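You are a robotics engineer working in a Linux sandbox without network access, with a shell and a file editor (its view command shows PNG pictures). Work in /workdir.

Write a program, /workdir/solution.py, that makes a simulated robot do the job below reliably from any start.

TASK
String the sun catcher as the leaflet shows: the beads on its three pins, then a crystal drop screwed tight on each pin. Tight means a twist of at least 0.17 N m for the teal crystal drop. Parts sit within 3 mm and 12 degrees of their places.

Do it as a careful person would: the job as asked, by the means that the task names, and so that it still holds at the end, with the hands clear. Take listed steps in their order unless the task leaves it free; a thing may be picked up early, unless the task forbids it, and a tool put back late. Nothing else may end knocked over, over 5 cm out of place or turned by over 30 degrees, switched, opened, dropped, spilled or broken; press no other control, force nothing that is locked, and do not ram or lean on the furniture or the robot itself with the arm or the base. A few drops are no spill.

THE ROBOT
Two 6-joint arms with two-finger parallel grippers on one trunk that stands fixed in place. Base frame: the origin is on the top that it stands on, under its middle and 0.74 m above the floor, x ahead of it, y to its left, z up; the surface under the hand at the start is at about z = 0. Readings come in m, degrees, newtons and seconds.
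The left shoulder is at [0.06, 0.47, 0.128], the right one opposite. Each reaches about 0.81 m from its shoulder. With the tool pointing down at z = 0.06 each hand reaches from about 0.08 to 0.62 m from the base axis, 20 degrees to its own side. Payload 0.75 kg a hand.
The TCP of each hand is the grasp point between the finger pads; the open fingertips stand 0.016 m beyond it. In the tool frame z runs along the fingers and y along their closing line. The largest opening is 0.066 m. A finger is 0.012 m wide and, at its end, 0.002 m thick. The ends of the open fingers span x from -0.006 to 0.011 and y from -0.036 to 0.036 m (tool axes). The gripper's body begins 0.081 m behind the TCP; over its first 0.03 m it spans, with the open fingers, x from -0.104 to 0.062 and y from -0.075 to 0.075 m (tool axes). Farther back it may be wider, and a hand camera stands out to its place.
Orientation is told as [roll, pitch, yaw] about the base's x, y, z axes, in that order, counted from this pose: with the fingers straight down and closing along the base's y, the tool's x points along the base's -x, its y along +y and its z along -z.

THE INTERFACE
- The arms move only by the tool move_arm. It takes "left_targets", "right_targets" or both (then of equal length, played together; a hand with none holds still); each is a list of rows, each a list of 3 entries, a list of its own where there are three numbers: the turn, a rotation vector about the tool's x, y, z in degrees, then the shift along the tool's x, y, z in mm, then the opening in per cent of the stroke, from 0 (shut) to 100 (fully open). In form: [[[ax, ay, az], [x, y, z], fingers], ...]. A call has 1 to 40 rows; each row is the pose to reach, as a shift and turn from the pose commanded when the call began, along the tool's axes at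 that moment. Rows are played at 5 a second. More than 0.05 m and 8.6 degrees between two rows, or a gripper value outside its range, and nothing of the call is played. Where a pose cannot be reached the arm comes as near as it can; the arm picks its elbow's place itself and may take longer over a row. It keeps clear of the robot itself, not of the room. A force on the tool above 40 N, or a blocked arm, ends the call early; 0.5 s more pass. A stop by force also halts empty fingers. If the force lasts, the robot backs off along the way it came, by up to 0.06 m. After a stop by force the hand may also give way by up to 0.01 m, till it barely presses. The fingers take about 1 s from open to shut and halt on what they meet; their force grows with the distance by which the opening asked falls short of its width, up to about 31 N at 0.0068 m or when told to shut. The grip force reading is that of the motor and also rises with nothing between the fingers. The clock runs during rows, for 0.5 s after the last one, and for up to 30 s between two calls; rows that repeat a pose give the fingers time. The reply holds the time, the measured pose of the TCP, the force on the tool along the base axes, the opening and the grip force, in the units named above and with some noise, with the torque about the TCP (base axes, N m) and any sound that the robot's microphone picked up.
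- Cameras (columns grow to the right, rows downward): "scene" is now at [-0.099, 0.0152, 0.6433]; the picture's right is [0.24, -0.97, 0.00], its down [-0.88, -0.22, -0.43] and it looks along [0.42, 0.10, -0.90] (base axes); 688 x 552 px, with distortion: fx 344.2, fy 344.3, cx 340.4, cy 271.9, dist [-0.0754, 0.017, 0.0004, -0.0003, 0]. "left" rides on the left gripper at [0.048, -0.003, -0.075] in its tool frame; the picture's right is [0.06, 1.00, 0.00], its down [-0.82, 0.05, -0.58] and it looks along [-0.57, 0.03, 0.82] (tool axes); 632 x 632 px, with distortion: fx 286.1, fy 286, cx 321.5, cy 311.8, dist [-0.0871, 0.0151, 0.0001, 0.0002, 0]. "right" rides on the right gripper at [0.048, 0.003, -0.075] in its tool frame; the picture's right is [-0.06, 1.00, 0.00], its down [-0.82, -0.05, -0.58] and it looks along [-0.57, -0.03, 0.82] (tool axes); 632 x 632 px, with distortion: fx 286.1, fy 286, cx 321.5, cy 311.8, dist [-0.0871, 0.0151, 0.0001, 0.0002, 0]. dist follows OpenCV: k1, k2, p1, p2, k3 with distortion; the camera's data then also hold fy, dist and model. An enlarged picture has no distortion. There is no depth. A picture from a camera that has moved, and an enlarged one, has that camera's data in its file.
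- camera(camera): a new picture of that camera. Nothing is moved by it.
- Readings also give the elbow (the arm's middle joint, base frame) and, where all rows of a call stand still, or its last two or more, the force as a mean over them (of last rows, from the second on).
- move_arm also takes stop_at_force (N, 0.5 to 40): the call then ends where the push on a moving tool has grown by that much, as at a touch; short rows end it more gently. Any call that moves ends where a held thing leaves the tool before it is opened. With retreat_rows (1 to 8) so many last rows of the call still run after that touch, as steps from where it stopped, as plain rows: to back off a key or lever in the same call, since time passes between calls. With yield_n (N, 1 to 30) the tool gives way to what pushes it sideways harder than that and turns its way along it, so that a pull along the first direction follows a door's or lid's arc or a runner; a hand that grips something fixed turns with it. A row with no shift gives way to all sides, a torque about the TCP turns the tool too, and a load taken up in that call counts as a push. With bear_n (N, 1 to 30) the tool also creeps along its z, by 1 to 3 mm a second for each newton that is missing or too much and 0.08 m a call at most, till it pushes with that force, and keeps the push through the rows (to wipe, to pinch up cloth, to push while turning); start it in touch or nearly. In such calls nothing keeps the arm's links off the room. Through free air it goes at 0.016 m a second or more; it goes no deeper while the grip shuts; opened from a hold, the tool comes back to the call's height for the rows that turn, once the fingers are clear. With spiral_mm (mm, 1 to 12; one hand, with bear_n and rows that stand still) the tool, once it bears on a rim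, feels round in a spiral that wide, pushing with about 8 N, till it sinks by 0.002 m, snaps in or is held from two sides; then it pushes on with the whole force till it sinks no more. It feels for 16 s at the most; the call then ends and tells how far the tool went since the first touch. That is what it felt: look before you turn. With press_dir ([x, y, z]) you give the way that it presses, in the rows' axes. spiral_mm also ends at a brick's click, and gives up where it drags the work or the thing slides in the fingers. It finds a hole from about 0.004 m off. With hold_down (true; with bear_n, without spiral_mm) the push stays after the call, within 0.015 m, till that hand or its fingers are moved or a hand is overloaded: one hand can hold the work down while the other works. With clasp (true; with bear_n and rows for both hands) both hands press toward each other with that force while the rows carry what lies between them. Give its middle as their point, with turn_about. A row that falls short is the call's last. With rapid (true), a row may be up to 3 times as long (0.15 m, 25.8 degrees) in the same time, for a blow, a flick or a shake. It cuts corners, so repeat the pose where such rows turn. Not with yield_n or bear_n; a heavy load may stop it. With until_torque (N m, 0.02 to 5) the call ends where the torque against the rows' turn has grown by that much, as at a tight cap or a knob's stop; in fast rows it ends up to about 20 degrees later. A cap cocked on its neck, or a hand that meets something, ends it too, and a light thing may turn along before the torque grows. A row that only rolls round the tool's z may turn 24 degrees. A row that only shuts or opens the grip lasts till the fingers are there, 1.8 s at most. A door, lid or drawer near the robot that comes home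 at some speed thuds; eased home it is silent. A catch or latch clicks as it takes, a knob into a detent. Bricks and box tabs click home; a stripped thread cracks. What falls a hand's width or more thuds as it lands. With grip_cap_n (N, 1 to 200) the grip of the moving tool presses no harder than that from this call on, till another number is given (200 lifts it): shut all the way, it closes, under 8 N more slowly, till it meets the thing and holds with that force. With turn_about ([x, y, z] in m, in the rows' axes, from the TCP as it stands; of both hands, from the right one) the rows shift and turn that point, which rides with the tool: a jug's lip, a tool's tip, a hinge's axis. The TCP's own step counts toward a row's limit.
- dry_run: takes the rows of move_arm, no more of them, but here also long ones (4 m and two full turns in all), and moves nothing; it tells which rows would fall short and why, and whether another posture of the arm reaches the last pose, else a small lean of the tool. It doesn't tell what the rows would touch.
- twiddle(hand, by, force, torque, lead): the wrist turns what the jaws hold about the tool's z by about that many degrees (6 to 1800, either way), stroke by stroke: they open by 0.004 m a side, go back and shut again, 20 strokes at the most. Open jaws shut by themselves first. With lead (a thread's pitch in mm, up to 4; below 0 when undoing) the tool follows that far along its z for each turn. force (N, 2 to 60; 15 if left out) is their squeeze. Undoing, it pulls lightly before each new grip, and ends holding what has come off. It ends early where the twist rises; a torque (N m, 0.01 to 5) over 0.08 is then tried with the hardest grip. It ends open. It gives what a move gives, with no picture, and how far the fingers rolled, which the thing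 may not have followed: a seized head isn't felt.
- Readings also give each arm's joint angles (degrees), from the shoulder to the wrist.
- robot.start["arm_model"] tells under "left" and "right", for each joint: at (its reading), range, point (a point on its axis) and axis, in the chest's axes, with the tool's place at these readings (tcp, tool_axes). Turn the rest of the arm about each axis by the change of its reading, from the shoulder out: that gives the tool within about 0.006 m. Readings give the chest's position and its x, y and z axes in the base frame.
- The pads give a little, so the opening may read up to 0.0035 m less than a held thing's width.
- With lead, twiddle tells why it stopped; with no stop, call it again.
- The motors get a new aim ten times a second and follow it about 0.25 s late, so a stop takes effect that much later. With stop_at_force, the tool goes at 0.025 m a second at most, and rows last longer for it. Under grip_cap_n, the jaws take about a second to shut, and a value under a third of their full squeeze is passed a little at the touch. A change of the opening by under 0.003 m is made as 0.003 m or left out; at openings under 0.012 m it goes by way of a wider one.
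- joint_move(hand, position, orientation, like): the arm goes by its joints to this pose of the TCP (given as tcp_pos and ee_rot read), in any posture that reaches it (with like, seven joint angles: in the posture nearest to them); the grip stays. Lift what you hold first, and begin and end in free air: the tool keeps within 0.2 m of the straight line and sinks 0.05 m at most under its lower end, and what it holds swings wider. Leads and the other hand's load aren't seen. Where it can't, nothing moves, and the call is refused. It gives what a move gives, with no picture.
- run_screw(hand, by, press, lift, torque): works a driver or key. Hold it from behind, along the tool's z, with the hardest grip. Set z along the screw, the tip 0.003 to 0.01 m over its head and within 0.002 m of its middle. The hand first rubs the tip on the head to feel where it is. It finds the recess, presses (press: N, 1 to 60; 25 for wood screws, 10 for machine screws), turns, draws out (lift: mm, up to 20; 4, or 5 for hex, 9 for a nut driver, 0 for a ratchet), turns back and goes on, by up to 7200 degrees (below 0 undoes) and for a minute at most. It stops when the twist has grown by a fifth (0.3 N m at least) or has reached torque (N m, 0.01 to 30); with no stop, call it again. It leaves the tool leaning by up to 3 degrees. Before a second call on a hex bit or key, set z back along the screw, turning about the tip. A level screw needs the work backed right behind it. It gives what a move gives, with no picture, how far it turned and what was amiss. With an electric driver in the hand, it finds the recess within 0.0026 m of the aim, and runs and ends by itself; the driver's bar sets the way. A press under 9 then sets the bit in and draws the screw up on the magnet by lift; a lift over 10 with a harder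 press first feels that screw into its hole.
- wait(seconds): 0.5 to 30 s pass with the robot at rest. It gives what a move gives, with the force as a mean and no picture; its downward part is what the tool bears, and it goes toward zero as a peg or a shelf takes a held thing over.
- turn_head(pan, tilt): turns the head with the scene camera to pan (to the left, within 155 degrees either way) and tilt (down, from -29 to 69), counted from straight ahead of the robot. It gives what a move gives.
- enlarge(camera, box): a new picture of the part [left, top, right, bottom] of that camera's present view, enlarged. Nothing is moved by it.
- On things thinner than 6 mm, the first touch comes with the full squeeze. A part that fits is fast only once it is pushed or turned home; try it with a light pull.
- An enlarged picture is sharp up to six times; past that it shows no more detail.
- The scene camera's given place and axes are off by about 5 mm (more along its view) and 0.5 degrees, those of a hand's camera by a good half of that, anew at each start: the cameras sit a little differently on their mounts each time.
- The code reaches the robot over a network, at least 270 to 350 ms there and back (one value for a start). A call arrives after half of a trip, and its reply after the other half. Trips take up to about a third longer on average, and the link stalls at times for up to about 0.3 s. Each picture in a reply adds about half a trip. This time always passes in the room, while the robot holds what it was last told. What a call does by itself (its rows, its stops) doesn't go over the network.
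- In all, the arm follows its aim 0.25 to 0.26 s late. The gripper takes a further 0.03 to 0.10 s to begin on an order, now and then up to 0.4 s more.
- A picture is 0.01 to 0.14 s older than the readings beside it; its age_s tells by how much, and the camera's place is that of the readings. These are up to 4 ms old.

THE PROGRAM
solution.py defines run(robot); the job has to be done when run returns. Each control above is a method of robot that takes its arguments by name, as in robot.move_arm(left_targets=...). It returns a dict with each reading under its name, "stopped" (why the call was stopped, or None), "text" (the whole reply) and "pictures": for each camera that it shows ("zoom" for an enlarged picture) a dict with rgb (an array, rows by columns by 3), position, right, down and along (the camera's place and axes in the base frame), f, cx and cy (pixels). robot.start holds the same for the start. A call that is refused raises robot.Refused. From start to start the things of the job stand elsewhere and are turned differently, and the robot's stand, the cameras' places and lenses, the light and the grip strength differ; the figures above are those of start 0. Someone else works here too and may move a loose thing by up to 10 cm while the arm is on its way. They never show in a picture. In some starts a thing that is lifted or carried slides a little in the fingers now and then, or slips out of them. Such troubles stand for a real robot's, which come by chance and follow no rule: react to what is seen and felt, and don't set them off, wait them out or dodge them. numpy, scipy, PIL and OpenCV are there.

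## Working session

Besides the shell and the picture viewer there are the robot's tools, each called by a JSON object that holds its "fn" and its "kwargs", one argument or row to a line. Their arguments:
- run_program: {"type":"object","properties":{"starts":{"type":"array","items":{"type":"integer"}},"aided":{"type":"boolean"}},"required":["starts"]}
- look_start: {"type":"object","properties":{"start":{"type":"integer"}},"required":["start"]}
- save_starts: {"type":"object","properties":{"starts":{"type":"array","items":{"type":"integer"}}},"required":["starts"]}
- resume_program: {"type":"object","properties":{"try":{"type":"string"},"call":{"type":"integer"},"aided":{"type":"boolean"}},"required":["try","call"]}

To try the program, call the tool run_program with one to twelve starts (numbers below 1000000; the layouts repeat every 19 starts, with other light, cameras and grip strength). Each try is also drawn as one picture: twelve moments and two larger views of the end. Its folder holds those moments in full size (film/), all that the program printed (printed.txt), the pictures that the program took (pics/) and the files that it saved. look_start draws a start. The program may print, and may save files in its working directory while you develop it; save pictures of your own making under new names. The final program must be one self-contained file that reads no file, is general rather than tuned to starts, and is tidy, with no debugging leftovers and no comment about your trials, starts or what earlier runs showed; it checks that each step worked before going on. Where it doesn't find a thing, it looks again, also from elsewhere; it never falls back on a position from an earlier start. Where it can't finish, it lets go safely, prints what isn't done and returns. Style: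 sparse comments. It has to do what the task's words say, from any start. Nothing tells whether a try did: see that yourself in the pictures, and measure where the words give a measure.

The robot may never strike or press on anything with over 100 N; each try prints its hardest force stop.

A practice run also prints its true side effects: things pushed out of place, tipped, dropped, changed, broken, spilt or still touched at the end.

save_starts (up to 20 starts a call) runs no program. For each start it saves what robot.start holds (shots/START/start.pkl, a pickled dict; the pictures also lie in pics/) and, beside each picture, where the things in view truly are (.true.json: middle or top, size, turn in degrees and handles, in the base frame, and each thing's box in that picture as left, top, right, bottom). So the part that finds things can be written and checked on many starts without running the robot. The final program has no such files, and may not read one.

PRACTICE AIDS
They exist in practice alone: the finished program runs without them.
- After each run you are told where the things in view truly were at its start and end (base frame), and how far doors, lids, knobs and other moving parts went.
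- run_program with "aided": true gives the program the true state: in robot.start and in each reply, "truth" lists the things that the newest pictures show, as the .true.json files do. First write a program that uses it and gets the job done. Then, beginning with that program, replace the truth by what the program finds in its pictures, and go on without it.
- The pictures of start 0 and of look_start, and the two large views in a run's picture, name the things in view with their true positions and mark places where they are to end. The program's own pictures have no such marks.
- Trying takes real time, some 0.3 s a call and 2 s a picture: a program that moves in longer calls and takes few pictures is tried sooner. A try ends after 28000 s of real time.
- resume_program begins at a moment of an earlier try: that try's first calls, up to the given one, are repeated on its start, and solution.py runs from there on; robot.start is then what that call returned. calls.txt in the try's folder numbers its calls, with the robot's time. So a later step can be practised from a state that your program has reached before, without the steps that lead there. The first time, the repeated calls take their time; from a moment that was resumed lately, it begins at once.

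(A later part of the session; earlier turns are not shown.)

```bash
cd /workdir && cat src/a_geom.py src/c_shapes.py src/d_arm.py src/e_plan.py
```

```text
"""Strings the sun catcher. Lengths are in mm, angles in radians unless named otherwise."""
import re
from contextlib import suppress
from functools import partial
from itertools import cycle, product

import cv2
import numpy as np
from scipy.linalg import block_diag
from scipy.optimize import least_squares
from scipy.spatial import ConvexHull
from scipy.spatial.transform import Rotation

DEG = np.pi / 180
UP = np.array([0.0, 0.0, 1.0])
DOWNWARD = np.diag([-1.0, 1.0, -1.0])


# ---------------------------------------------------------------- geometry

def turn(vector):
    return Rotation.from_rotvec(vector).as_matrix()


def turn_of(matrix):
    return Rotation.from_matrix(matrix).as_rotvec()


def frame(rotation=None, origin=(0, 0, 0)):
    rotation = np.eye(3) if rotation is None else rotation
    pose = np.zeros(np.broadcast_shapes(np.shape(rotation)[:-2], np.shape(origin)[:-1]) + (4, 4))
    pose[..., :3, :3], pose[..., :3, 3], pose[..., 3, 3] = rotation, origin, 1
    return pose


def inverse(pose):
    return np.linalg.inv(pose)


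def carry(pose, points):
    points = np.asarray(points, float)
    if points.ndim == 1:
        return pose[..., :3, :3] @ points + pose[..., :3, 3]
    return points @ np.swapaxes(pose[..., :3, :3], -1, -2) + pose[..., None, :3, 3]


def shifted(pose, shift):
    return frame(pose[..., :3, :3], pose[..., :3, 3] + shift)


def backed(pose, height):
    """A tool's pose raised by height, and drawn back the way it leans."""
    return shifted(pose, height * (UP - pose[..., :3, 2] * [1, 1, 0]))


def nudged(pose, step):
    return frame(turn(step[..., 3:]) @ pose[..., :3, :3], pose[..., :3, 3] + step[..., :3])


def gap(pose, other):
    """The step that nudges other to pose."""
    rotation = pose[..., :3, :3] @ np.swapaxes(other[..., :3, :3], -1, -2)
    return np.concatenate([pose[..., :3, 3] - other[..., :3, 3], turn_of(rotation)], -1)


def length(vector):
    return np.linalg.norm(vector, axis=-1)


def unit(vector):
    return vector / np.linalg.norm(vector, axis=-1, keepdims=True)


def angle(a, b):
    return np.arctan2(np.linalg.norm(np.cross(a, b)), np.dot(a, b))


def swing(a, b):
    """The least rotation that takes direction a to direction b."""
    axis = np.cross(a, b)
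    if np.linalg.norm(axis) < 1e-9:
        axis = np.cross(a, [0.3, 0.5, 0.8])
    return turn(unit(axis) * angle(a, b))


def squared(matrix):
    u, _, v = np.linalg.svd(np.asarray(matrix, float))
    return u @ v


def pointing_down(yaw, lean=0.0, cant=0.0):
    """Tool orientation; a positive lean tips the hand's camera side toward the table."""
    angles = np.stack(np.broadcast_arrays(yaw, cant, -np.asarray(lean)), -1)
    return Rotation.from_euler("ZXY", angles).as_matrix() @ DOWNWARD


def spread(along, across, axis):
    """A covariance with one deviation along the axis and another across it."""
    part = np.outer(axis, axis) / np.dot(axis, axis)
    return along ** 2 * part + across ** 2 * (np.eye(3) - part)



# ---------------------------------------------------------------- the kit

class Kind:
    """A kind of part. Its frame lies in its middle, with z along the hole."""

    def __init__(self, name, solids, facets=0):
        self.name, self.solids, self.facets = name, solids, facets
        self.points = np.concatenate([solid.points for solid in solids])
        self.half = -self.points[:, 2].min()
        self.width = 2 * length(self.points[:, :2]).max()
        self.bulk = length(self.points).max()

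    def resting(self, rotation):
        """The height of its middle when it lies on the table like this."""
        return -(self.points @ rotation[2]).min()


def bead(name, profile, mouth, facets=0):
    both = [(r, -z) for r, z in profile if z > 0] + profile
    solid = Solid(lathe(both, facets or 36), 0.2 if facets else 0.75)
    for sign in (1, -1):
        solid.bored(mouth[0], sign * mouth[1], facets or 24, bool(facets))
    return Kind(name, [solid], facets)


def arc(radius, half):
    return [(radius * np.cos(a), radius * np.sin(a)) for a in np.linspace(0, np.arcsin(half / radius), 7)]


GOLD = bead("gold", [(8, 3.8), (7.3, 4.5), (6, 5)], (2.36, 4.3))
RED = bead("red", arc(10.42, 8.5), (2.3, 8))
WHITE = bead("white", arc(9.5, 7.5), (2.32, 6.8))
ORANGE = bead("orange", [(12, 4.5), (7, 9.5)], (3.1, 9.5), 12)
BLUE = bead("blue", [(8.42, 0), (7.66, 7.8), (6, 10)], (2.17, 9.2))
GREEN = bead("green", [(9, 4.5), (6, 7.5)], (3.1, 7.5), 12)
DROP = Kind("teal", [Solid(lathe([(7.2, -18.5), (7.7, -18), (7.7, -10.3), (7.2, -9.8)], 32)),
                     Solid(lathe([(6.4, -9.8), (10, -4.6), (10, 4.35), (5.5, 13.3), (0.8, 18.3)], 8), 0.15)], 8)
KINDS = {kind.name: kind for kind in (GOLD, RED, WHITE, ORANGE, BLUE, GREEN, DROP)}

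BAR_TOP = 45.9
TIPS = np.array([[0, 0, 163.3], [0, 55, 112.2], [0, -55, 112.2]])
STRINGS = ([GOLD, RED, WHITE, ORANGE, WHITE, BLUE, GREEN], [GOLD, BLUE, WHITE, GREEN], [GOLD, BLUE, WHITE, GREEN])
STAND = [Solid(block([-34.7, -79.7, 1.6], [34.7, 79.7, 14], 1.3)),
         Solid(block([-3.9, -69.7, 38.5], [3.9, 69.7, BAR_TOP], 0.4))]
STAND += [Solid(lathe([(1.4, BAR_TOP - 0.3), (1.4, z - 1), (0.9, z)], 16) + [x, y, 0]) for x, y, z in TIPS]
CLAMPS = [Solid(block([-16, y - 17.7, 13], [16, y + 17.7, 41])) for y in (-45, 45)]

FINGERTIP = np.array([3.0, 0, 16])
FINGER = np.array([[-2.05, -0.1, 16], [8.05, -0.1, 16], [-2.05, 1.9, 16], [8.05, 1.9, 16],
                   [-25.5, 6.4, -48], [29.7, 6.4, -48], [-25.5, 23.9, -48], [24, 22, -48],
                   [-24, 9, -66], [24, 9, -66], [-24, 26, -66], [24, 26, -66]])
FINGER_PLANES = Solid(FINGER).planes
HAND_BOXES = np.array([[[-27, -75, -100], [27, 75, -66]], [[26, -12, -92], [62, 12, -68]],
                       [[-106, -23, -132], [-58, 23, -88]], [[-60, -25, -150], [24, 25, -98]],
                       [[-42, -42, -235], [42, 42, -140]]], float)

# ---------------------------------------------------------------- the arms

class Trouble(Exception):
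    """A step did not work out."""


class Bump(Trouble):
    """The arm met something."""


class Arm:
    """One arm with its camera. Joint angles are the motors' readings; tool() is the true pose."""

    STROKE = 66.0
    DOUBT = np.r_[np.array([1, 1, 1, 4, 4, 5]) * DEG, np.full(4, 0.7 * DEG), np.full(3, 3.0), np.full(3, 0.4 * DEG)]
    CHOICES = np.array([[(n >> j) & 1 for j in range(6)] for n in range(1, 64)], bool)

    def __init__(self, robot, side):
        self.robot, self.side = robot, side
        self.sign = 1 if side == "left" else -1
        model, chest = robot.start["arm_model"][side], 1000 * np.array(robot.start["chest position"])
        real = np.ptp(model["range"], axis=1) > 0
        self.home = np.array(model["at"])[real] * DEG
        self.limits = (np.array(model["range"])[real] + [4, -4]) * DEG
        self.limits[2, 0] = 27 * DEG
        self.axes = unit(np.array(model["axis"])[real])
        self.pivots = 1000 * np.array(model["point"])[real] + chest
        self.shoulder = self.pivots[1]
        self.screws = np.zeros((6, 4, 4))
        self.screws[:, :3, :3] = np.cross(np.eye(3), self.axes[:, None])
        self.screws[:, :3, 3] = np.cross(self.pivots, self.axes)
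        self.tcp = frame(squared(np.array(model["tool_axes"]).T), 1000 * np.array(model["tcp"]) + chest)
        self.lens = View(robot.start["pictures"][side])
        self.told_mount = frame((inverse(self.tcp) @ self.lens.told)[:3, :3], [47.55, -2.85 * self.sign, -75.17])
        self.picture_offset = gap(self.lens.told, self.tcp @ self.told_mount)[:3]
        # Joint offsets, joint give under load, and the camera's seat.
        self.errors = np.zeros(16)
        # For each joint: how far its command rests from it, and the half width of its friction band.
        self.drag = np.array([[0, 0.35], [0, 0.5], [0, 0.5], [0, 0.3], [0, 0.22], [0, 0.42]]) * DEG
        self.drag_doubt = np.tile(np.diag([0.6, 0.15]) ** 2, (6, 1, 1)) * DEG ** 2
        self.joints, self.aim, self.opening = self.home, self.home, self.STROKE
        # What the hand holds, its pose, and which way was up when it lay, in the tool's frame.
        self.kind, self.held, self.rested = None, None, -UP
        self.note(robot.start)

    def chain(self, joints):
        """The tool's pose, its rates by joint, and the joints' places, for exact joint angles."""
        joints = np.asarray(joints)
        pose = np.broadcast_to(np.eye(4), joints.shape[:-1] + (4, 4))
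        axes, pivots = [], []
        for j, screw in enumerate(self.screws):
            axes.append(pose[..., :3, :3] @ self.axes[j])
            pivots.append(carry(pose, self.pivots[j]))
            a = (joints[..., j] - self.home[j])[..., None, None]
            pose = pose @ (np.eye(4) + np.sin(a) * screw + (1 - np.cos(a)) * screw @ screw)
        pose, axes, pivots = pose @ self.tcp, np.stack(axes, -2), np.stack(pivots, -2)
        rates = np.concatenate([np.cross(axes, pose[..., None, :3, 3] - pivots), axes], -1)
        return pose, np.swapaxes(rates, -1, -2), pivots

    def links(self, joints, errors=None):
        errors = self.errors if errors is None else errors
        true = joints + errors[:6]
        true[..., 1:5] += errors[6:10] * self.chain(joints)[1][..., 2, 1:5] / 400
        return self.chain(true)

    def tool(self, joints=None):
        return self.links(self.joints if joints is None else joints)[0]

    def mount(self, errors=None):
        return nudged(self.told_mount, (self.errors if errors is None else errors)[10:])

    def camera(self, joints, errors=None):
        return self.links(joints, errors)[0] @ self.mount(errors)

    def converge(self, poses, joints, model):
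        for _ in range(30):
            reached, rates, _ = model(joints)
            scale = np.array([1, 1, 1, 200, 200, 200])
            miss, rates = gap(poses, reached) * scale, rates * scale[:, None]
            if np.abs(miss).max() < 1e-3:
                break
            across = np.swapaxes(rates, -1, -2)
            step = np.linalg.solve(across @ rates + 4 * np.eye(6), across @ miss[..., None])[..., 0]
            joints = joints + step / np.maximum(1, np.abs(step).max(-1, keepdims=True) / 0.5)
        return joints, length(miss) < 0.1

    def solve(self, poses, seed=None):
        """Joint angles that truly give these poses, and whether they are in reach."""
        if seed is None:
            wrist = carry(poses, [0, 0, -200]) - self.shoulder
            seed = np.broadcast_to([0, 0, 1.4, 0, 1.4, 0], wrist.shape[:-1] + (6,)).copy()
            seed[..., 0] = np.arctan2(wrist[..., 1], wrist[..., 0]) * self.axes[0, 2]
            plain, rates, _ = self.chain(seed)
            seed[..., 5] = (gap(poses, plain)[..., 3:] * rates[..., 3:, 5]).sum(-1)
        joints, found = self.converge(poses, seed, self.links)
        joints = (joints + np.pi) % (2 * np.pi) - np.pi
        inside = ((joints > self.limits[:, 0]) & (joints < self.limits[:, 1])).all(-1)
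        return joints, found & inside & (joints[..., 4] > 12 * DEG)

    def note(self, reply):
        rotation = Rotation.from_euler("xyz", reply[self.side + "_ee_rot"], degrees=True).as_matrix()
        pose = frame(rotation @ DOWNWARD, 1000 * np.array(reply[self.side + "_tcp_pos"]))
        seed = np.delete(reply[self.side + "_joint angles"], 2) * DEG
        self.joints = self.converge(pose, seed, self.chain)[0]
        self.width = 1000 * reply[self.side + "_width"]
        self.force = np.array(reply[self.side + "_ft_force"])
        self.twist = reply[self.side + "_moment"][2]
        self.time, self.text = reply["time_s"], reply["text"]  #D

    def look(self, centre=None, radius=None):
        """A picture of the hand's camera, enlarged round a ball in its frame if one is given."""
        view = take_picture(self.robot, self.side, self.lens, centre, radius)
        pose = shifted(view.told, -self.picture_offset) @ inverse(self.told_mount)
        self.joints = view.joints = self.converge(pose, self.joints, self.chain)[0]
        return view

    def rows(self, aims, opening):
        steps = gap(self.chain(aims)[0], self.chain(aims[:1])[0])
        steps = steps.reshape(-1, 2, 3) @ self.chain(aims[0])[0][:3, :3]
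        for before, spin in zip(steps[:, 1], steps[1:, 1]):
            if length(spin - before) > np.pi:
                spin -= 2 * np.pi * unit(spin)
        return [[(spin / DEG).tolist(), shift.tolist(), 100 * opening / self.STROKE] for shift, spin in steps[1:]]

    def reaches(self, path, opening, skipped=0):
        """Whether the robot itself allows these postures in turn, the first few skipped."""
        some = path[np.unique(np.linspace(0, len(path) - 1, 36).round().astype(int))] + self.drag[:, 0]
        rows = self.rows(np.vstack([self.aim, some]), opening)
        try:
            text = self.robot.dry_run(**{self.side + "_targets": rows})["text"]
        except self.robot.Refused:
            return True
        if "fall short" not in text:
            return True
        log("dry", text[:130])  #D
        listed = re.findall(r"\d+", text.split("fall short")[1].split("(")[0])
        return bool(listed) and len(listed) < 6 and int(listed[-1]) <= skipped

    def admits(self, postures, opening):
        """Whether the robot allows these postures, also with the elbow folded a little more."""
        lead = np.linspace(self.joints, postures[0], 4)[1:-1]
        return self.reaches(np.vstack([lead, postures, np.add(postures, np.eye(6)[2] * DEG)]), opening, len(lead))

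    def send(self, rows, aim, **options):
        reply = self.robot.move_arm(**{self.side + "_targets": rows}, **options)
        self.aim = aim
        self.note(reply)
        if reply["stopped"] or "short" in reply["text"] or "out of reach" in reply["text"]:
            self.aim = self.joints + self.drag[:, 0]
            self.drag_doubt[:, 0, 0] += (0.5 * DEG) ** 2
            why = reply["stopped"] or "out of reach"
            raise (Bump if "force" in why else Trouble)(f"the {self.side} arm was stopped: {why}")

    def command(self, aims, retreat=True):
        """Aims the motors at these joint angles in turn; after a bump it goes a little way back."""
        aims = np.vstack([self.aim, aims])
        poses = self.chain(aims)[0]
        steps = gap(poses[1:], poses[:-1])
        parts = np.maximum(length(steps[:, :3]) / 45, length(steps[:, 3:]) / (8.2 * DEG)).astype(int) + 1
        aims = np.vstack([aims[0]] + [np.linspace(a, b, n + 1)[1:] for a, b, n in zip(aims, aims[1:], parts)])
        for first in range(0, len(aims) - 1, 40):
            some = aims[first:first + 41]
            try:
                self.send(self.rows(some, self.opening), some[-1])
            except Bump:
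                if retreat:
                    reached = first + length(some - self.aim).argmin()
                    self.command(aims[:max(reached, 1)][:-4:-1], False)
                raise

    def roll(self, by, **options):
        """Turns the wrist alone, clockwise as seen from behind, and returns the torque that it then bears."""
        count = int(abs(by) / (23 * DEG)) + 1
        turns = by / DEG * np.minimum(np.arange(1, count + 3) / count, 1)
        rows = [[[0, 0, spin], [0, 0, 0], 100 * self.opening / self.STROKE] for spin in turns.tolist()]
        self.send(rows, self.aim - by * np.eye(6)[5], **options)
        return self.twist

    def play(self, path, free=True):
        """Goes through these joint angles, each led by its friction. In free air it learns that friction."""
        path, before = np.atleast_2d(path), self.joints
        steps = np.diff(np.vstack([before, path]), axis=0)
        way = np.clip(steps / (0.03 * DEG), -1, 1)
        aims = path + self.drag[:, 0] + way * self.drag[:, 1]
        self.command(np.vstack([aims, aims[-1], path[-1] + self.drag[:, 0]]))
        far = length((path[-1] - before) * [0.5, 1, 1, 0.5, 0.5, 0.1])
        self.drag_doubt += np.diag([0.012 * far + 0.03 * DEG, 0.003 * far + 0.005 * DEG]) ** 2
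        if free:
            effect = np.stack([np.ones(6), way[-1]], 1)
            noise = 0.08 * DEG + 0.04 * np.minimum(np.abs(steps[-1]), 3 * DEG)
            shared = (self.drag_doubt @ effect[..., None])[..., 0]
            gain = shared / ((shared * effect).sum(1) + noise ** 2)[:, None]
            self.drag += gain * np.clip(path[-1] - self.joints, -1.5 * DEG, 1.5 * DEG)[:, None]
            self.drag[:, 1] = np.clip(self.drag[:, 1], 0.05 * DEG, 1.5 * DEG)
            self.drag_doubt -= gain[..., None] * shared[:, None]

    def line(self, start, goal, stride, sweep=7 * DEG):
        """Joint angles along a straight way between two postures; None if it leaves the reach."""
        ends = self.tool(np.array([start, goal]))[:, :3, 3]
        turning = np.abs(goal - start).max()
        count = int(max(length(ends[1] - ends[0]) / stride, turning / sweep)) + 1
        share = np.linspace(0, 1, count + 1)[1:, None]
        seeds = start + share * (goal - start)
        path, found = self.solve(frame(self.tool(seeds)[:, :3, :3], ends[0] + share * (ends[1] - ends[0])), seeds)
        return path if found.all() else None

    def go(self, pose, stride=15, free=True):
        goal, found = self.solve(pose, self.joints)
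        path = self.line(self.joints, goal, stride) if found else None
        if path is None:
            raise Trouble(f"a pose is out of the {self.side} arm's reach")
        self.play(path, free)

    def settle(self, pose, point, sideways, height, tries=7):
        """Brings a point of the tool to where pose puts it, by the joints that add the least scatter."""
        weights = 1 / np.array([sideways, sideways, height, 2.5 * DEG, 2.5 * DEG, 5 * DEG])
        spot = frame(None, point)
        for attempt in range(tries + 1):
            tool, rates, _ = self.links(self.joints)
            miss = gap(pose @ spot, tool @ spot) * weights
            if length(miss[:2]) < 1 and abs(miss[2]) < 1 and length(miss[3:]) < 1:
                return True
            if attempt == tries:
                return False
            rates[:3] += np.cross(rates[3:].T, tool[:3, :3] @ point).T
            rates = rates * weights[:, None] * self.CHOICES[:, None]
            steps = np.linalg.pinv(rates) @ miss
            left = miss - (rates @ steps[..., None])[..., 0]
            cost = (left ** 2).sum(1) + (rates ** 2).sum((1, 2)) * (0.1 * DEG) ** 2 + 0.01 * self.CHOICES.sum(1)
            self.play(self.joints + steps[cost.argmin()])

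    def lift(self, height):
        self.go(shifted(self.tool(), height * UP))

    def dip(self, depth):
        """Sinks by the shoulder alone, so that friction holds the other joints still."""
        lever = self.links(self.joints)[1][2, 1]
        self.play(self.joints - np.outer(np.linspace(0, depth / lever, 5)[1:], np.eye(6)[1]), free=False)

    def holds(self):
        return self.kind is not None and self.width > self.kind.width - 7

    def load(self):
        return None if self.kind is None else np.r_[self.held[:3, 3], self.kind.bulk]

    def grip(self, opening):
        self.opening = float(np.clip(opening, 0, self.STROKE))
        self.command([self.aim] * 2)


def take_picture(robot, camera, lens, centre=None, radius=None):
    if centre is None:
        return View(robot.camera(camera=camera)["pictures"][camera])
    corners = lens.project(centre + radius * unit(block([-1, -1, -1], [1, 1, 1]) * [1, 1, 0.3]))
    size = np.clip(1.35 * np.ptp(corners, axis=0).max() / lens.size[1], 1 / 6, 1) * lens.size
    low = np.clip(corners.mean(0) - size / 2, 0, lens.size - size)
    box = [int(n) for n in np.r_[low, low + size]]
    return View(robot.enlarge(camera=camera, box=box)["pictures"]["zoom"])

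# ---------------------------------------------------------------- finding things on the table

# Name: hue (degrees), the hue's leeway, least saturation, greatest saturation, lightness range.
COLOURS = {"red": (8, 24, 0.4, 9, -2, 0.3), "orange": (-58, 16, 0.62, 9, -1.2, 0.3),
           "gold": (-77, 13, 0.22, 0.95, -1.2, 0.6), "green": (-153, 16, 0.55, 9, -2, 0.2),
           "teal": (172, 16, 0.18, 0.8, -0.5, 0.5), "blue": (120, 16, 0.4, 9, -2, 0.3),
           "purple": (72, 25, 0.35, 9, -2, 0.3), "white": (0, 180, 0, 0.12, 0.11, 2),
           "black": (0, 180, 0, 0.25, -4, -0.7), "plate": (-163, 35, 0.11, 0.55, -1.6, -0.14)}


class Flat:
    """A picture laid flat on the table, with colours relative to the bare top."""

    CELL, CORNER, SHAPE, HEIGHT = 1.25, np.array([-90.0, -700.0]), (620, 1080), 8.0

    def __init__(self, view, camera):
        self.eye = camera[:3, 3]
        seen = carry(inverse(camera), self.place(np.stack(np.indices(self.SHAPE), -1)))
        pixels = view.project(seen)
        self.shown = view.shows(pixels) & (seen[..., 2] > 0.5 * length(seen))
        rgb = cv2.GaussianBlur(sample(view.rgb, pixels), (0, 0), 0.8)
        grey = self.shown & (rgb.min(2) > 75) & (rgb.min(2) > 0.7 * rgb.max(2))
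        usual = np.median(rgb[grey], axis=0) if grey.any() else np.full(3, 150)
        top = cv2.medianBlur(np.where(grey[..., None], rgb, usual).astype(np.uint8), 61)
        self.brightness = np.log(rgb.mean(2, dtype=np.float32) + 8)
        self.edginess = cv2.dilate(np.hypot(*np.gradient(self.brightness)) / self.CELL, np.ones((4, 4)))
        logs = np.log((rgb + np.float32(8)) / (top + np.float32(8)))
        self.light = logs.mean(2)
        self.colour = (logs[..., 0] - logs[..., 1]) + 1j * (logs[..., 2] - logs[..., 1])

    def place(self, cells):
        flat = self.CORNER + self.CELL * np.asarray(cells)
        return np.concatenate([flat, np.full_like(flat[..., :1], self.HEIGHT)], -1)

    def covered(self, place, screens, margin=0):
        return any(screen.hides(self.eye, place[None], margin)[0] for screen in screens)

    def patches(self, name, closing=4):
        hue, leeway, pale, rich, dark, bright = COLOURS[name]
        strength = np.abs(self.colour)
        mask = (self.shown & (strength >= pale) & (strength < rich) & (self.light > dark) & (self.light < bright)
                & ((self.colour * np.exp(-1j * hue * DEG)).real >= strength * np.cos(leeway * DEG)))
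        mask = cv2.morphologyEx(mask.astype(np.uint8), cv2.MORPH_OPEN, np.ones((closing // 4,) * 2))
        mask = cv2.morphologyEx(mask, cv2.MORPH_CLOSE, np.ones((closing, closing)))
        for outline in cv2.findContours(mask, cv2.RETR_EXTERNAL, cv2.CHAIN_APPROX_SIMPLE)[0]:
            hull = cv2.convexHull(outline)[:, 0, ::-1]
            yield np.ascontiguousarray(hull), cv2.contourArea(outline) * self.CELL ** 2

    def edged(self, hull):
        """Whether a patch has an edge all round, which a patch of sunlight lacks."""
        rim = cv2.polylines(np.zeros(self.SHAPE, np.uint8), [hull[:, ::-1].copy()], True, 1)
        return np.percentile(self.edginess[rim > 0], 15) > 0.025

    def spots(self, screens):
        """The small things in view as (colour, place), leaving out what the screens cover."""
        found = []
        for name in ("teal", "red", "orange", "green", "blue", "purple", "gold", "white", "black"):
            for hull, area in self.patches(name):
                if area < 35:
                    continue
                moments = cv2.moments(hull)
                place = self.place([moments["m10"] / moments["m00"], moments["m01"] / moments["m00"]])
                stretch = length(self.eye - place) / self.eye[2]
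                narrow, wide = np.sort(cv2.minAreaRect(hull)[1]) * self.CELL
                if not (moments["m00"] * self.CELL ** 2 > 75 * stretch and 8 < narrow < 32 and wide < 38 * stretch):
                    continue
                if any(length(place - other) < (27 if (kind, name) == ("teal", "gold") else 14) for kind, other in found):
                    continue
                if not self.covered(place, screens) and (name != "white" or self.edged(hull)):
                    found.append((name, place))
        return found

    def jars(self, screens):
        """Where coloured things stand that are too broad to be parts."""
        mask = (self.shown & (np.abs(self.colour) > 0.22) & (self.light > -1)).astype(np.uint8)
        mask = cv2.morphologyEx(mask, cv2.MORPH_CLOSE, np.ones((9, 9)))
        mask = cv2.morphologyEx(mask, cv2.MORPH_OPEN, cv2.getStructuringElement(cv2.MORPH_ELLIPSE, (23, 23)))
        found = []
        for outline in cv2.findContours(mask, cv2.RETR_EXTERNAL, cv2.CHAIN_APPROX_NONE)[0]:
            places = self.place(outline[:, 0, ::-1])
            front = places[length(places - self.eye).argmin()]
            if cv2.contourArea(outline) < 6000 and not self.covered(places.mean(0), screens):
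                found.append(front + 35 * unit((front - self.eye) * [1, 1, 0]))
        return found

    def plates(self):
        """Poses of the dark green slabs that could be the stand's plate, the nearest to the eye first."""
        found = []
        for hull, area in self.patches("plate", 13):
            centre, size, spin = cv2.minAreaRect(hull)
            narrow, wide = np.sort(size) * self.CELL
            if area > 2500 and 130 < wide < 210 and 50 < narrow < 115:
                yaw = (spin + (90 if size[0] > size[1] else 0) + 90) % 180 - 90
                found.append(frame(turn(UP * yaw * DEG), self.place(centre) * [1, 1, 0]))
        return sorted(found, key=lambda pose: length(pose[:3, 3] - self.eye))

    def sheets(self, beyond):
        """The two ends of the foot of each standing leaflet: a long, straight step from top to paper."""
        feet = []
        cells = np.stack(np.indices((self.SHAPE[0] // 2, self.SHAPE[1] // 2)), -1) * 2.0
        evidence = []
        for slope in np.linspace(-0.36, 0.36, 49):
            sheared = cells + slope * (cells[..., 1:] - self.SHAPE[1] / 2) * [1, 0]
            bright = sample(self.brightness, sheared[..., ::-1])
            shown = sample(self.shown.astype(np.float32), sheared[..., ::-1]) > 0.9
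            paper, top = np.roll(bright, -1, 0), np.maximum(np.roll(bright, 1, 0), np.roll(bright, 5, 0))
            good = shown & (self.place(sheared)[..., 0] > beyond) & (sheared[..., 0] < self.SHAPE[0] - 4)
            good &= np.minimum(paper, top) > np.median(bright[shown]) - 0.7
            evidence.append((sheared, np.where(good, np.clip(3 * (paper - top) - 0.17, -0.17, 0.1), -0.05)))
        for _ in range(2):
            best = (4.0, None)
            for sheared, step in evidence:
                total = np.cumsum(step, 1)
                gain = total - np.minimum.accumulate(total, 1)
                row, last = np.unravel_index(gain.argmax(), gain.shape)
                if gain[row, last] > best[0]:
                    best = gain[row, last], sheared[row, [total[row, :last].argmin(), last]]
            if best[1] is None:
                break
            ends = self.place(best[1])
            feet.append(ends + (ends - self.eye) * self.HEIGHT / (self.eye[2] - self.HEIGHT))
            for _, step in evidence:
                step[:, max(int(best[1][0, 1] / 2) - 10, 0):int(best[1][1, 1] / 2) + 10] = -1
        return feet
```

```bash
cd /workdir && cat src/f_room.py src/g_sight.py; cat dev/debug.py
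```

```text
# ---------------------------------------------------------------- keeping clear

def balls_along(start, end, radius, spacing):
    points = np.linspace(start, end, int(length(np.subtract(end, start)) / spacing) + 2)
    return np.c_[points, np.full(len(points), radius)]


class Thing:
    """Something loose on the table. Its pose is known once a hand has had a close look."""

    def __init__(self, name, place, pose=None):
        self.name, self.place, self.pose = name, place, pose
        self.misses, self.tried = 0, []


class Room:
    """The stand, the loose things and all else that the hands keep clear of."""

    SHEET_RISE, KIT_REACH = (140, 265), 408

    def __init__(self):
        self.stand, self.feet, self.jars, self.things = None, [], [], []
        self.strung = [[], [], []]

    def recognise(self, spots):
        """The things for these spots: those known at such a place already, else new ones."""
        things = []
        for name, place in spots:
            if -20 < place[0] < 590 and -480 < place[1] < 630:
                known = [thing for thing in self.things if thing.name == name and length(thing.place - place) < 16]
                if known and known[0].pose is None:
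                    known[0].place = place
                things.append(known[0] if known else Thing(name, place))
        return things

    def add(self, spots):
        self.things += [thing for thing in self.recognise(spots) if thing not in self.things]

    def is_near(self, thing):
        """Whether a thing belongs to this kit for sure: farther off lie another kit's stones in like colours."""
        return thing.name == DROP.name or length(thing.place - self.stand[:3, 3]) < self.KIT_REACH

    def loose(self, kind, near=True):
        return [thing for thing in self.things
                if thing.name == kind.name and thing.misses < 4 and self.is_near(thing) == near]

    def seat(self, pin, string):
        """Where the last part of a string sits on a pin, in the stand's frame."""
        return frame(None, [*TIPS[pin, :2], BAR_TOP + sum(2 * kind.half for kind in string) - string[-1].half])

    def top(self, pin):
        return self.stand @ self.seat(pin, self.strung[pin])

    def seated(self):
        return [(kind, self.seat(pin, string[:n + 1])) for pin, string in enumerate(self.strung)
                for n, kind in enumerate(string)]

    def sheet(self, foot, margin=0):
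        along = unit(foot[1] - foot[0])
        ends = foot + np.outer([-margin, margin], along)
        return np.vstack([ends, ends + self.SHEET_RISE[0] * np.cross(along, UP) + self.SHEET_RISE[1] * UP])

    def screens(self):
        """Bodies whose colours are not to be taken for loose things."""
        bodies = [np.vstack([self.sheet(foot, 8) + [x, 0, 0] for x in (-4, 20)]) for foot in self.feet]
        bodies += [lathe([(58, 0), (30, 170)], 12), block([-200, -32, 100], [10, 32, 170]),
                   np.vstack([ring(32, 170, 8), ring(32, 480, 8) - [170, 0, 0]])]
        bodies += [lathe([(104, 0), (104, 20), (65, 150)], 12) + [60, y, 0] for y in (-470, 470)]
        fixtures = [block([-37, -82, 0], [37, 82, 13]), block([-18, -73, 0], [18, 73, 45])]
        fixtures += [carry(seat, kind.points * 1.3) for kind, seat in self.seated()]
        return [Solid(points) for points in bodies + [carry(self.stand, points) for points in fixtures]]

    def balls(self, spared=None, pin=None):
        """Obstacles as rows of x, y, z and radius, without a thing or a pin that is to be touched."""
        balls = [balls_along([0, 0, 0], [0, 0, 140], 38, 20), balls_along([0, 0, 140], [-170, 0, 480], 38, 25),
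                 np.c_[ring(42, 0, 12), np.full(12, 20)]]
        for y in (-470, 470):
            balls += [balls_along([60, y, 30], [60, y, 130], 72, 25),
                      np.c_[ring(88, 6, 36) + [60, y, 0], np.full(36, 16)]]
        for foot in self.feet:
            a, b, c, d = self.sheet(foot)
            balls += [balls_along(a + t * (c - a), b + t * (d - b), 13, 26) for t in np.linspace(0, 1, 12)]
        balls += [balls_along(jar, jar + 62 * UP, 40, 20) for jar in self.jars]
        if self.stand is not None:
            own = [balls_along([x, -74, 6], [x, 74, 6], 8, 10) for x in (-29, 29)]
            own += [balls_along([-29, y, 6], [29, y, 6], 8, 10) for y in (-74, 74)]
            own += [balls_along([x, -61, 31], [x, 61, 31], 12, 12) for x in (-8, 8)]
            own += [balls_along(tip * [1, 1, 0], tip, 4, 5) for n, tip in enumerate(TIPS) if n != pin]
            own += [[[*seat[:3, 3], kind.bulk + 1]] for kind, seat in self.seated()
                    if pin is None or seat[1, 3] != TIPS[pin, 1]]
            own = np.vstack(own)
            balls.append(np.c_[carry(self.stand, own[:, :3]), own[:, 3]])
        # The neighbours of a thing that is hard to get at may be brushed.
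        scale = 0.75 ** spared.misses if spared else 1
        balls += [[[*thing.place, scale * (22 if thing.name == DROP.name else 13)]]
                  for thing in self.things if thing is not spared]
        return np.vstack(balls)


def clearance(arm, joints, opening, balls, load=None):
    """For each posture, the gap that hand, forearm and load (a ball in the tool's frame) keep."""
    tool, _, pivots = arm.links(joints)
    near = length(balls[:, :3] - tool[:, None, :3, 3]).min(0) < 480
    balls = balls[near]
    local = carry(inverse(tool), balls[:, :3]).astype(np.float32)
    beside = local.copy()
    beside[..., 1] = np.abs(local[..., 1]) - opening / 2
    gaps = (beside @ FINGER_PLANES[:, :3].T + FINGER_PLANES[:, 3]).max(-1)
    for low, high in HAND_BOXES.astype(np.float32):
        gaps = np.minimum(gaps, length(np.maximum(np.maximum(low - local, local - high), 0)))
    forearm, offsets = (pivots[:, 4] - pivots[:, 2])[:, None], balls[:, :3] - pivots[:, None, 2]
    share = np.clip((offsets * forearm).sum(-1) / (forearm ** 2).sum(-1), 0, 1)
    gaps = np.minimum(gaps, length(offsets - share[..., None] * forearm) - 40)
    if load is not None:
        gaps = np.minimum(gaps, length(local - load[:3]) - load[3])
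    corners = np.vstack([block(low, high) for low, high in HAND_BOXES])
    return np.minimum((gaps - balls[:, 3]).min(1), carry(tool, corners)[..., 2].min(1) - 5)


def routes(arm, ends, room_at):
    """Yields lists of postures to pass between two ends, the simplest first."""

    def lifted(start, height):
        pose = arm.tool(start)
        inward = unit((arm.shoulder - pose[:3, 3]) * [1, 1, 0])
        tries = shifted(backed(pose, max(height - pose[2, 3], 0)), np.outer([0, 25, 50, 80, 120], inward))
        joints, found = arm.solve(tries, np.tile(start, (5, 1)))
        return joints[found][:1]

    def eased(start):
        joints, found = arm.solve(shifted(backed(arm.tool(start), 35), ring(40, 0, 12)), np.tile(start, (12, 1)))
        return joints[(found * (room_at(joints) + room_at((joints + start) / 2))).argmax()] if found.any() else start

    def hub(place):
        joints, found = arm.solve(frame(pointing_down(np.arange(12) * 30 * DEG), np.multiply(place, [1, arm.sign, 1])))
        return joints[found][np.argsort(np.abs(joints[found, 5] - ends[:, 5].mean()))[:1]]

    for sidestep in (False, True):
        first, last = map(eased, ends) if sidestep else ends
        yield [first, last]
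        for z in (110, 160, 215, 250):
            yield [first, lifted(first, z), lifted(last, z), last]
        for z, (x, y) in product((130, 220), ((170, 230), (170, 90), (260, 300))):
            yield [first, lifted(first, z), hub([x, y, z]), lifted(last, z), last]


def find_ways(arm, goal, balls):
    """Yields runs of joint angles that lead to the goal clear of everything, the simplest first."""
    room_at = partial(clearance, arm, opening=max(arm.opening, arm.width), balls=balls, load=arm.load())
    ends = np.array([arm.joints, goal])
    poses, at_ends, narrow = arm.tool(ends), room_at(ends), []
    for route in routes(arm, ends, room_at):
        stops = np.vstack([ends[0], *route, ends[1]])
        pairs = [(a, b) for a, b in zip(stops, stops[1:]) if np.abs(a - b).max() > 1e-4] or [ends]
        legs = [arm.line(a, b, 15, 3.5 * DEG) for a, b in pairs]
        if any(leg is None for leg in legs):
            continue
        path = np.vstack(legs)
        tools = arm.tool(path)
        away = length(tools[:, None, :3, 3] - poses[:, :3, 3])
        wanted = np.minimum(12, (at_ends - 2 + 0.2 * away).min(1))
        spare = (room_at(path) - wanted).min()
        spare = min(spare, (tools[:, 2, 3] - np.minimum(60, poses[:, 2, 3].min() - 2)).min())
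        rows = np.vstack([leg[::-2][::-1] for leg in legs])
        if spare >= 0:
            yield rows
        elif spare > -6:
            narrow.append((spare, rows))
    yield from (rows for _, rows in sorted(narrow, key=lambda way: -way[0]))

# ---------------------------------------------------------------- close looks and calibration

def fingers(opening):
    return [Solid((FINGER + [0, opening / 2, 0]) * [1, side, 1]) for side in (-1, 1)]


def finger_covers(arm):
    return [(finger, inverse(arm.mount()), 0.7) for finger in fingers(arm.width)]


def fit_fingers(view, arm):
    """Where the spot between the fingertips lies in the camera's frame, or None."""
    pose, solids = inverse(arm.mount()) @ frame(None, FINGERTIP), [Solid(f.points - FINGERTIP) for f in fingers(arm.width)]
    near = dict(keep=lambda seen: length(seen) > length(pose[:3, 3]) - 22)
    start, _ = slide(view, solids, pose, 7 * view.focal[0] / pose[2, 3], 0.07, **near)
    fit = Fit(view, solids, start, np.diag(1 / np.repeat([5, 0.4 * DEG], 3) ** 2), pose, **near)
    show("fingers", view, fit, solids, pose)  #D
    return fit.pose[:3, 3] if fit.share > 0.7 else None


def stand_covers(room, pose):
    covers = [(clamp, pose, 1.0) for clamp in CLAMPS]
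    return covers + [(solid, pose @ seat, 1.5) for kind, seat in room.seated() for solid in kind.solids]


def fit_stand(view, room, pose, shift, tilt, covers=(), level=False):
    """Fits the stand, expected at pose in the camera's frame within shift and tilt; if level, in that pose's plane."""
    rise, slope = (0.5, 0.08 * DEG) if level else (shift, tilt)
    weights = np.linalg.inv(block_diag(spread(rise, shift, pose[:3, 2]), spread(tilt, slope, pose[:3, 2])))
    reach = 2 * shift * view.focal[0] / pose[2, 3] + 3
    steps = np.arange(-2, 3) * 0.8 * tilt if tilt > 0.6 * DEG else np.array([-1, 0, 1]) * tilt
    start, starts = pose, []
    for axis in (2, 2) if level else (2, 1, 0, 2, 1):
        covered = [*covers, *stand_covers(room, start)]
        tries = [slide(view, STAND, start @ frame(turn(step * np.eye(3)[axis])), reach, shift / pose[2, 3], covers=covered)
                 for step in steps * (0.5 if len(starts) > 2 * len(steps) else 1)]
        starts += tries
        start = max(tries, key=lambda entry: entry[1])[0]
        reach = min(reach, 10)
    covered = [*covers, *stand_covers(room, start)]
    fits = [Fit(view, STAND, start, weights, pose, (4, 3, 2, 1.5), covers=covered)
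            for start, _ in sorted(starts, key=lambda entry: -entry[1])[:10:2]]
    fit = max(fits, key=lambda fit: fit.merit)
    return fit if fit.share > 0.55 and fit.count > 80 else None


def fit_part(view, kind, poses, shift, tilt, covers=()):
    """The best fit of a part from among these starting poses in the camera's frame."""
    starts = []
    for pose in poses:
        reach = shift * view.focal[0] / pose[2, 3]
        start, score = slide(view, kind.solids, pose, reach, min(shift / pose[2, 3], 0.04), covers=covers)
        starts.append((score, start, pose))
    fits = []
    for _, start, pose in sorted(starts, key=lambda entry: -entry[0])[:4 + len(poses) // 6]:
        spin = np.pi / kind.facets if kind.facets else 1e-3
        doubt = block_diag(shift ** 2 * np.eye(3), spread(spin, tilt, pose[:3, 2]))
        fits.append(Fit(view, kind.solids, start, np.linalg.inv(doubt), pose, (8, 6, 4, 3, 2, 1.5), covers=covers))
    fit = max(fits, key=lambda fit: fit.merit)
    if kind.facets and len(poses) > 3:
        fits.append(fit_part(view, kind, spun(kind, fit.pose), 2, tilt, covers))
    return max(fits, key=lambda fit: fit.merit)


def spun(kind, pose):
    """The pose at some turns about the hole, enough to meet a faceted part's."""
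    angles = np.arange(3) * 2 * np.pi / (3 * kind.facets) if kind.facets else [0]
    return [pose @ frame(turn(UP * a)) for a in angles]


def tumbled(kind):
    """Orientations in which a part may have come to lie."""
    tilts = (0, 90) if kind is DROP else (0, 25, 48, 70, 90)
    rotations = [turn(UP * heading) @ turn([0, tilt * DEG, 0]) for tilt in tilts
                 for heading in np.linspace(0, 2 * np.pi, int(1 + 19 * np.sin(tilt * DEG)), endpoint=False)]
    return np.array(rotations) @ turn(UP * np.pi / (kind.facets or 1))


def convincing(fit, kind):
    return fit.share > 0.6 and (kind is DROP or fit.rim_share > 0.6 or fit.merit > 1.2)


def better(expected, other):
    """The fit of the expected pose, unless the other is clearly better."""
    return other if other.merit > expected.merit + 0.1 else expected


class Calibration:
    """Works out the arms' and cameras' errors and the stand's place from all that was seen."""

    def __init__(self, arms, room):
        self.arms, self.room = arms, room
        self.head_errors = np.zeros(6)
        # x, y and yaw of each place where the stand has stood; a sighting names its place by number.
        self.places, self.heads = np.zeros((0, 3)), []
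        self.stands = {arm: [] for arm in arms}
        self.heights = {arm: [] for arm in arms}
        self.seats = {arm: None for arm in arms}

    def sighting(self, source, pose, doubt):
        doubt = doubt + np.diag(np.repeat([0.6, 0.15 * DEG], 3) ** 2)
        return len(self.places) - 1, source, pose, np.linalg.cholesky(np.linalg.inv(doubt)).T

    def head_camera(self, told, errors=None):
        errors = self.head_errors if errors is None else errors
        return told @ frame(turn(errors[3:]), errors[:3])

    def note_head(self, view, fit):
        """Takes in the head's sight of the stand, if that is the first or the stand has moved."""
        pose = self.head_camera(view.told) @ fit.pose
        if self.heads:
            _, told, earlier, _ = self.heads[-1]
            change = gap(pose, self.head_camera(told) @ earlier)
            log("stand change", change[:3], change[3:] / DEG)  #D
            if length(np.cross(change[:3], unit(pose[:3, 3] - view.told[:3, 3]))) < 1.2 and abs(change[5]) < 0.7 * DEG:
                return
        self.places = np.vstack([self.places, [*pose[:2, 3], turn_of(pose[:3, :3])[2]]])
        self.heads.append(self.sighting(view.told, fit.pose, fit.doubt()))
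        self.update()

    @staticmethod
    def split(values):
        places = values[38:].reshape(-1, 3)
        return values[:6], values[6:38].reshape(2, 16), frame(turn(places * UP), places * [1, 1, 0])

    def misfits(self, values):
        head_errors, arm_errors, stands = self.split(values)

        def of_stand(sightings, camera, errors):
            places, sources, poses, weights = map(np.array, zip(*sightings))
            return (weights @ gap(poses, inverse(camera(sources, errors)) @ stands[places])[..., None]).ravel()

        misfits = [head_errors / np.r_[5, 5, 9, np.full(3, 0.6 * DEG)], of_stand(self.heads, self.head_camera, head_errors)]
        for arm, errors in zip(self.arms, arm_errors):
            misfits.append(errors / Arm.DOUBT)
            if self.stands[arm]:
                misfits.append(of_stand(self.stands[arm], arm.camera, errors))
            if self.heights[arm]:
                joints, poses, heights = map(np.array, zip(*self.heights[arm]))
                misfits.append(((arm.camera(joints, errors) @ poses)[:, 2, 3] - heights) / 1.5)
            if self.seats[arm] is not None:
                misfits.append((carry(arm.mount(errors), self.seats[arm]) - FINGERTIP) / 0.2)
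        return np.concatenate(misfits)

    def update(self):
        values = np.r_[self.head_errors, self.arms[0].errors, self.arms[1].errors, self.places.ravel()]
        scale = np.r_[np.repeat([5, DEG], 3), Arm.DOUBT, Arm.DOUBT, [5, 5, DEG] * len(self.places)]
        values = least_squares(self.misfits, values, x_scale=scale, loss="soft_l1", f_scale=2.5, ftol=1e-4).x
        self.head_errors, (self.arms[0].errors, self.arms[1].errors), stands = self.split(values)
        self.places, self.room.stand = values[38:].reshape(-1, 3), stands[-1]

import pickle,time as _time
np.set_printoptions(suppress=True,linewidth=250,precision=1)
_N=[0]; _FITS=[]
def log(*a): print(*[round(float(x),2) if isinstance(x,(float,np.floating)) else x for x in a])
def show(tag,view,fit,solids,guess):
    _N[0]+=1; im=view.rgb[:,:,::-1].copy()
    def dot(p,c): cv2.circle(im,(int(p[0]*16),int(p[1]*16)),14,c,-1,cv2.LINE_AA,4)
    if fit is not None and hasattr(fit,'edges'):
        P,_,_,good,_=fit.edges
        for p,g in list(zip(view.project(carry(fit.pose,P)),good))[::2]: dot(p,(0,255,0) if g else (0,0,255))
        g=gap(fit.pose,guess); txt='%d %s sh %.2f rim %.2f m %.2f n %d'%(_N[0],tag,fit.share,fit.rim_share,fit.merit,fit.count); print('  #',txt,g[:3],g[3:]/DEG)
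    else:
        for p in edge_points(view,solids,guess,8)[1]: dot(p,(255,0,255))
        txt='%d %s none'%(_N[0],tag); print('  #',txt)
    cv2.putText(im,txt,(4,24),0,0.8,(0,255,255),2); cv2.imwrite('fit%03d.jpg'%_N[0],im)
    _FITS.append(dict(n=_N[0],tag=tag,pic=_NP[0],guess=guess,pose=None if fit is None else fit.pose,joints=getattr(view,'joints',None),widths=[a.width for a in _JOB[0].arms],errors=[a.errors.copy() for a in _JOB[0].arms],strung=[[k.name for k in s] for s in _JOB[0].room.strung]))
_NP=[0]; _tp=take_picture
def take_picture(*a,**k):
    _NP[0]+=1; return _tp(*a,**k)
_JOB=[None]; _ji=Job.__init__
def _init(s,robot): _JOB[0]=s; _ji(s,robot)
Job.__init__=_init
_run=run
def run(robot):
    try: _run(robot)
    except Exception:
        import traceback; print(traceback.format_exc()[-1500:])
    j=_JOB[0]; pickle.dump(dict(fits=_FITS,stand=j.room.stand,errors=[a.errors for a in j.arms],head=j.calibration.head_errors),open('log.pkl','wb')); print(' '*2500)
```

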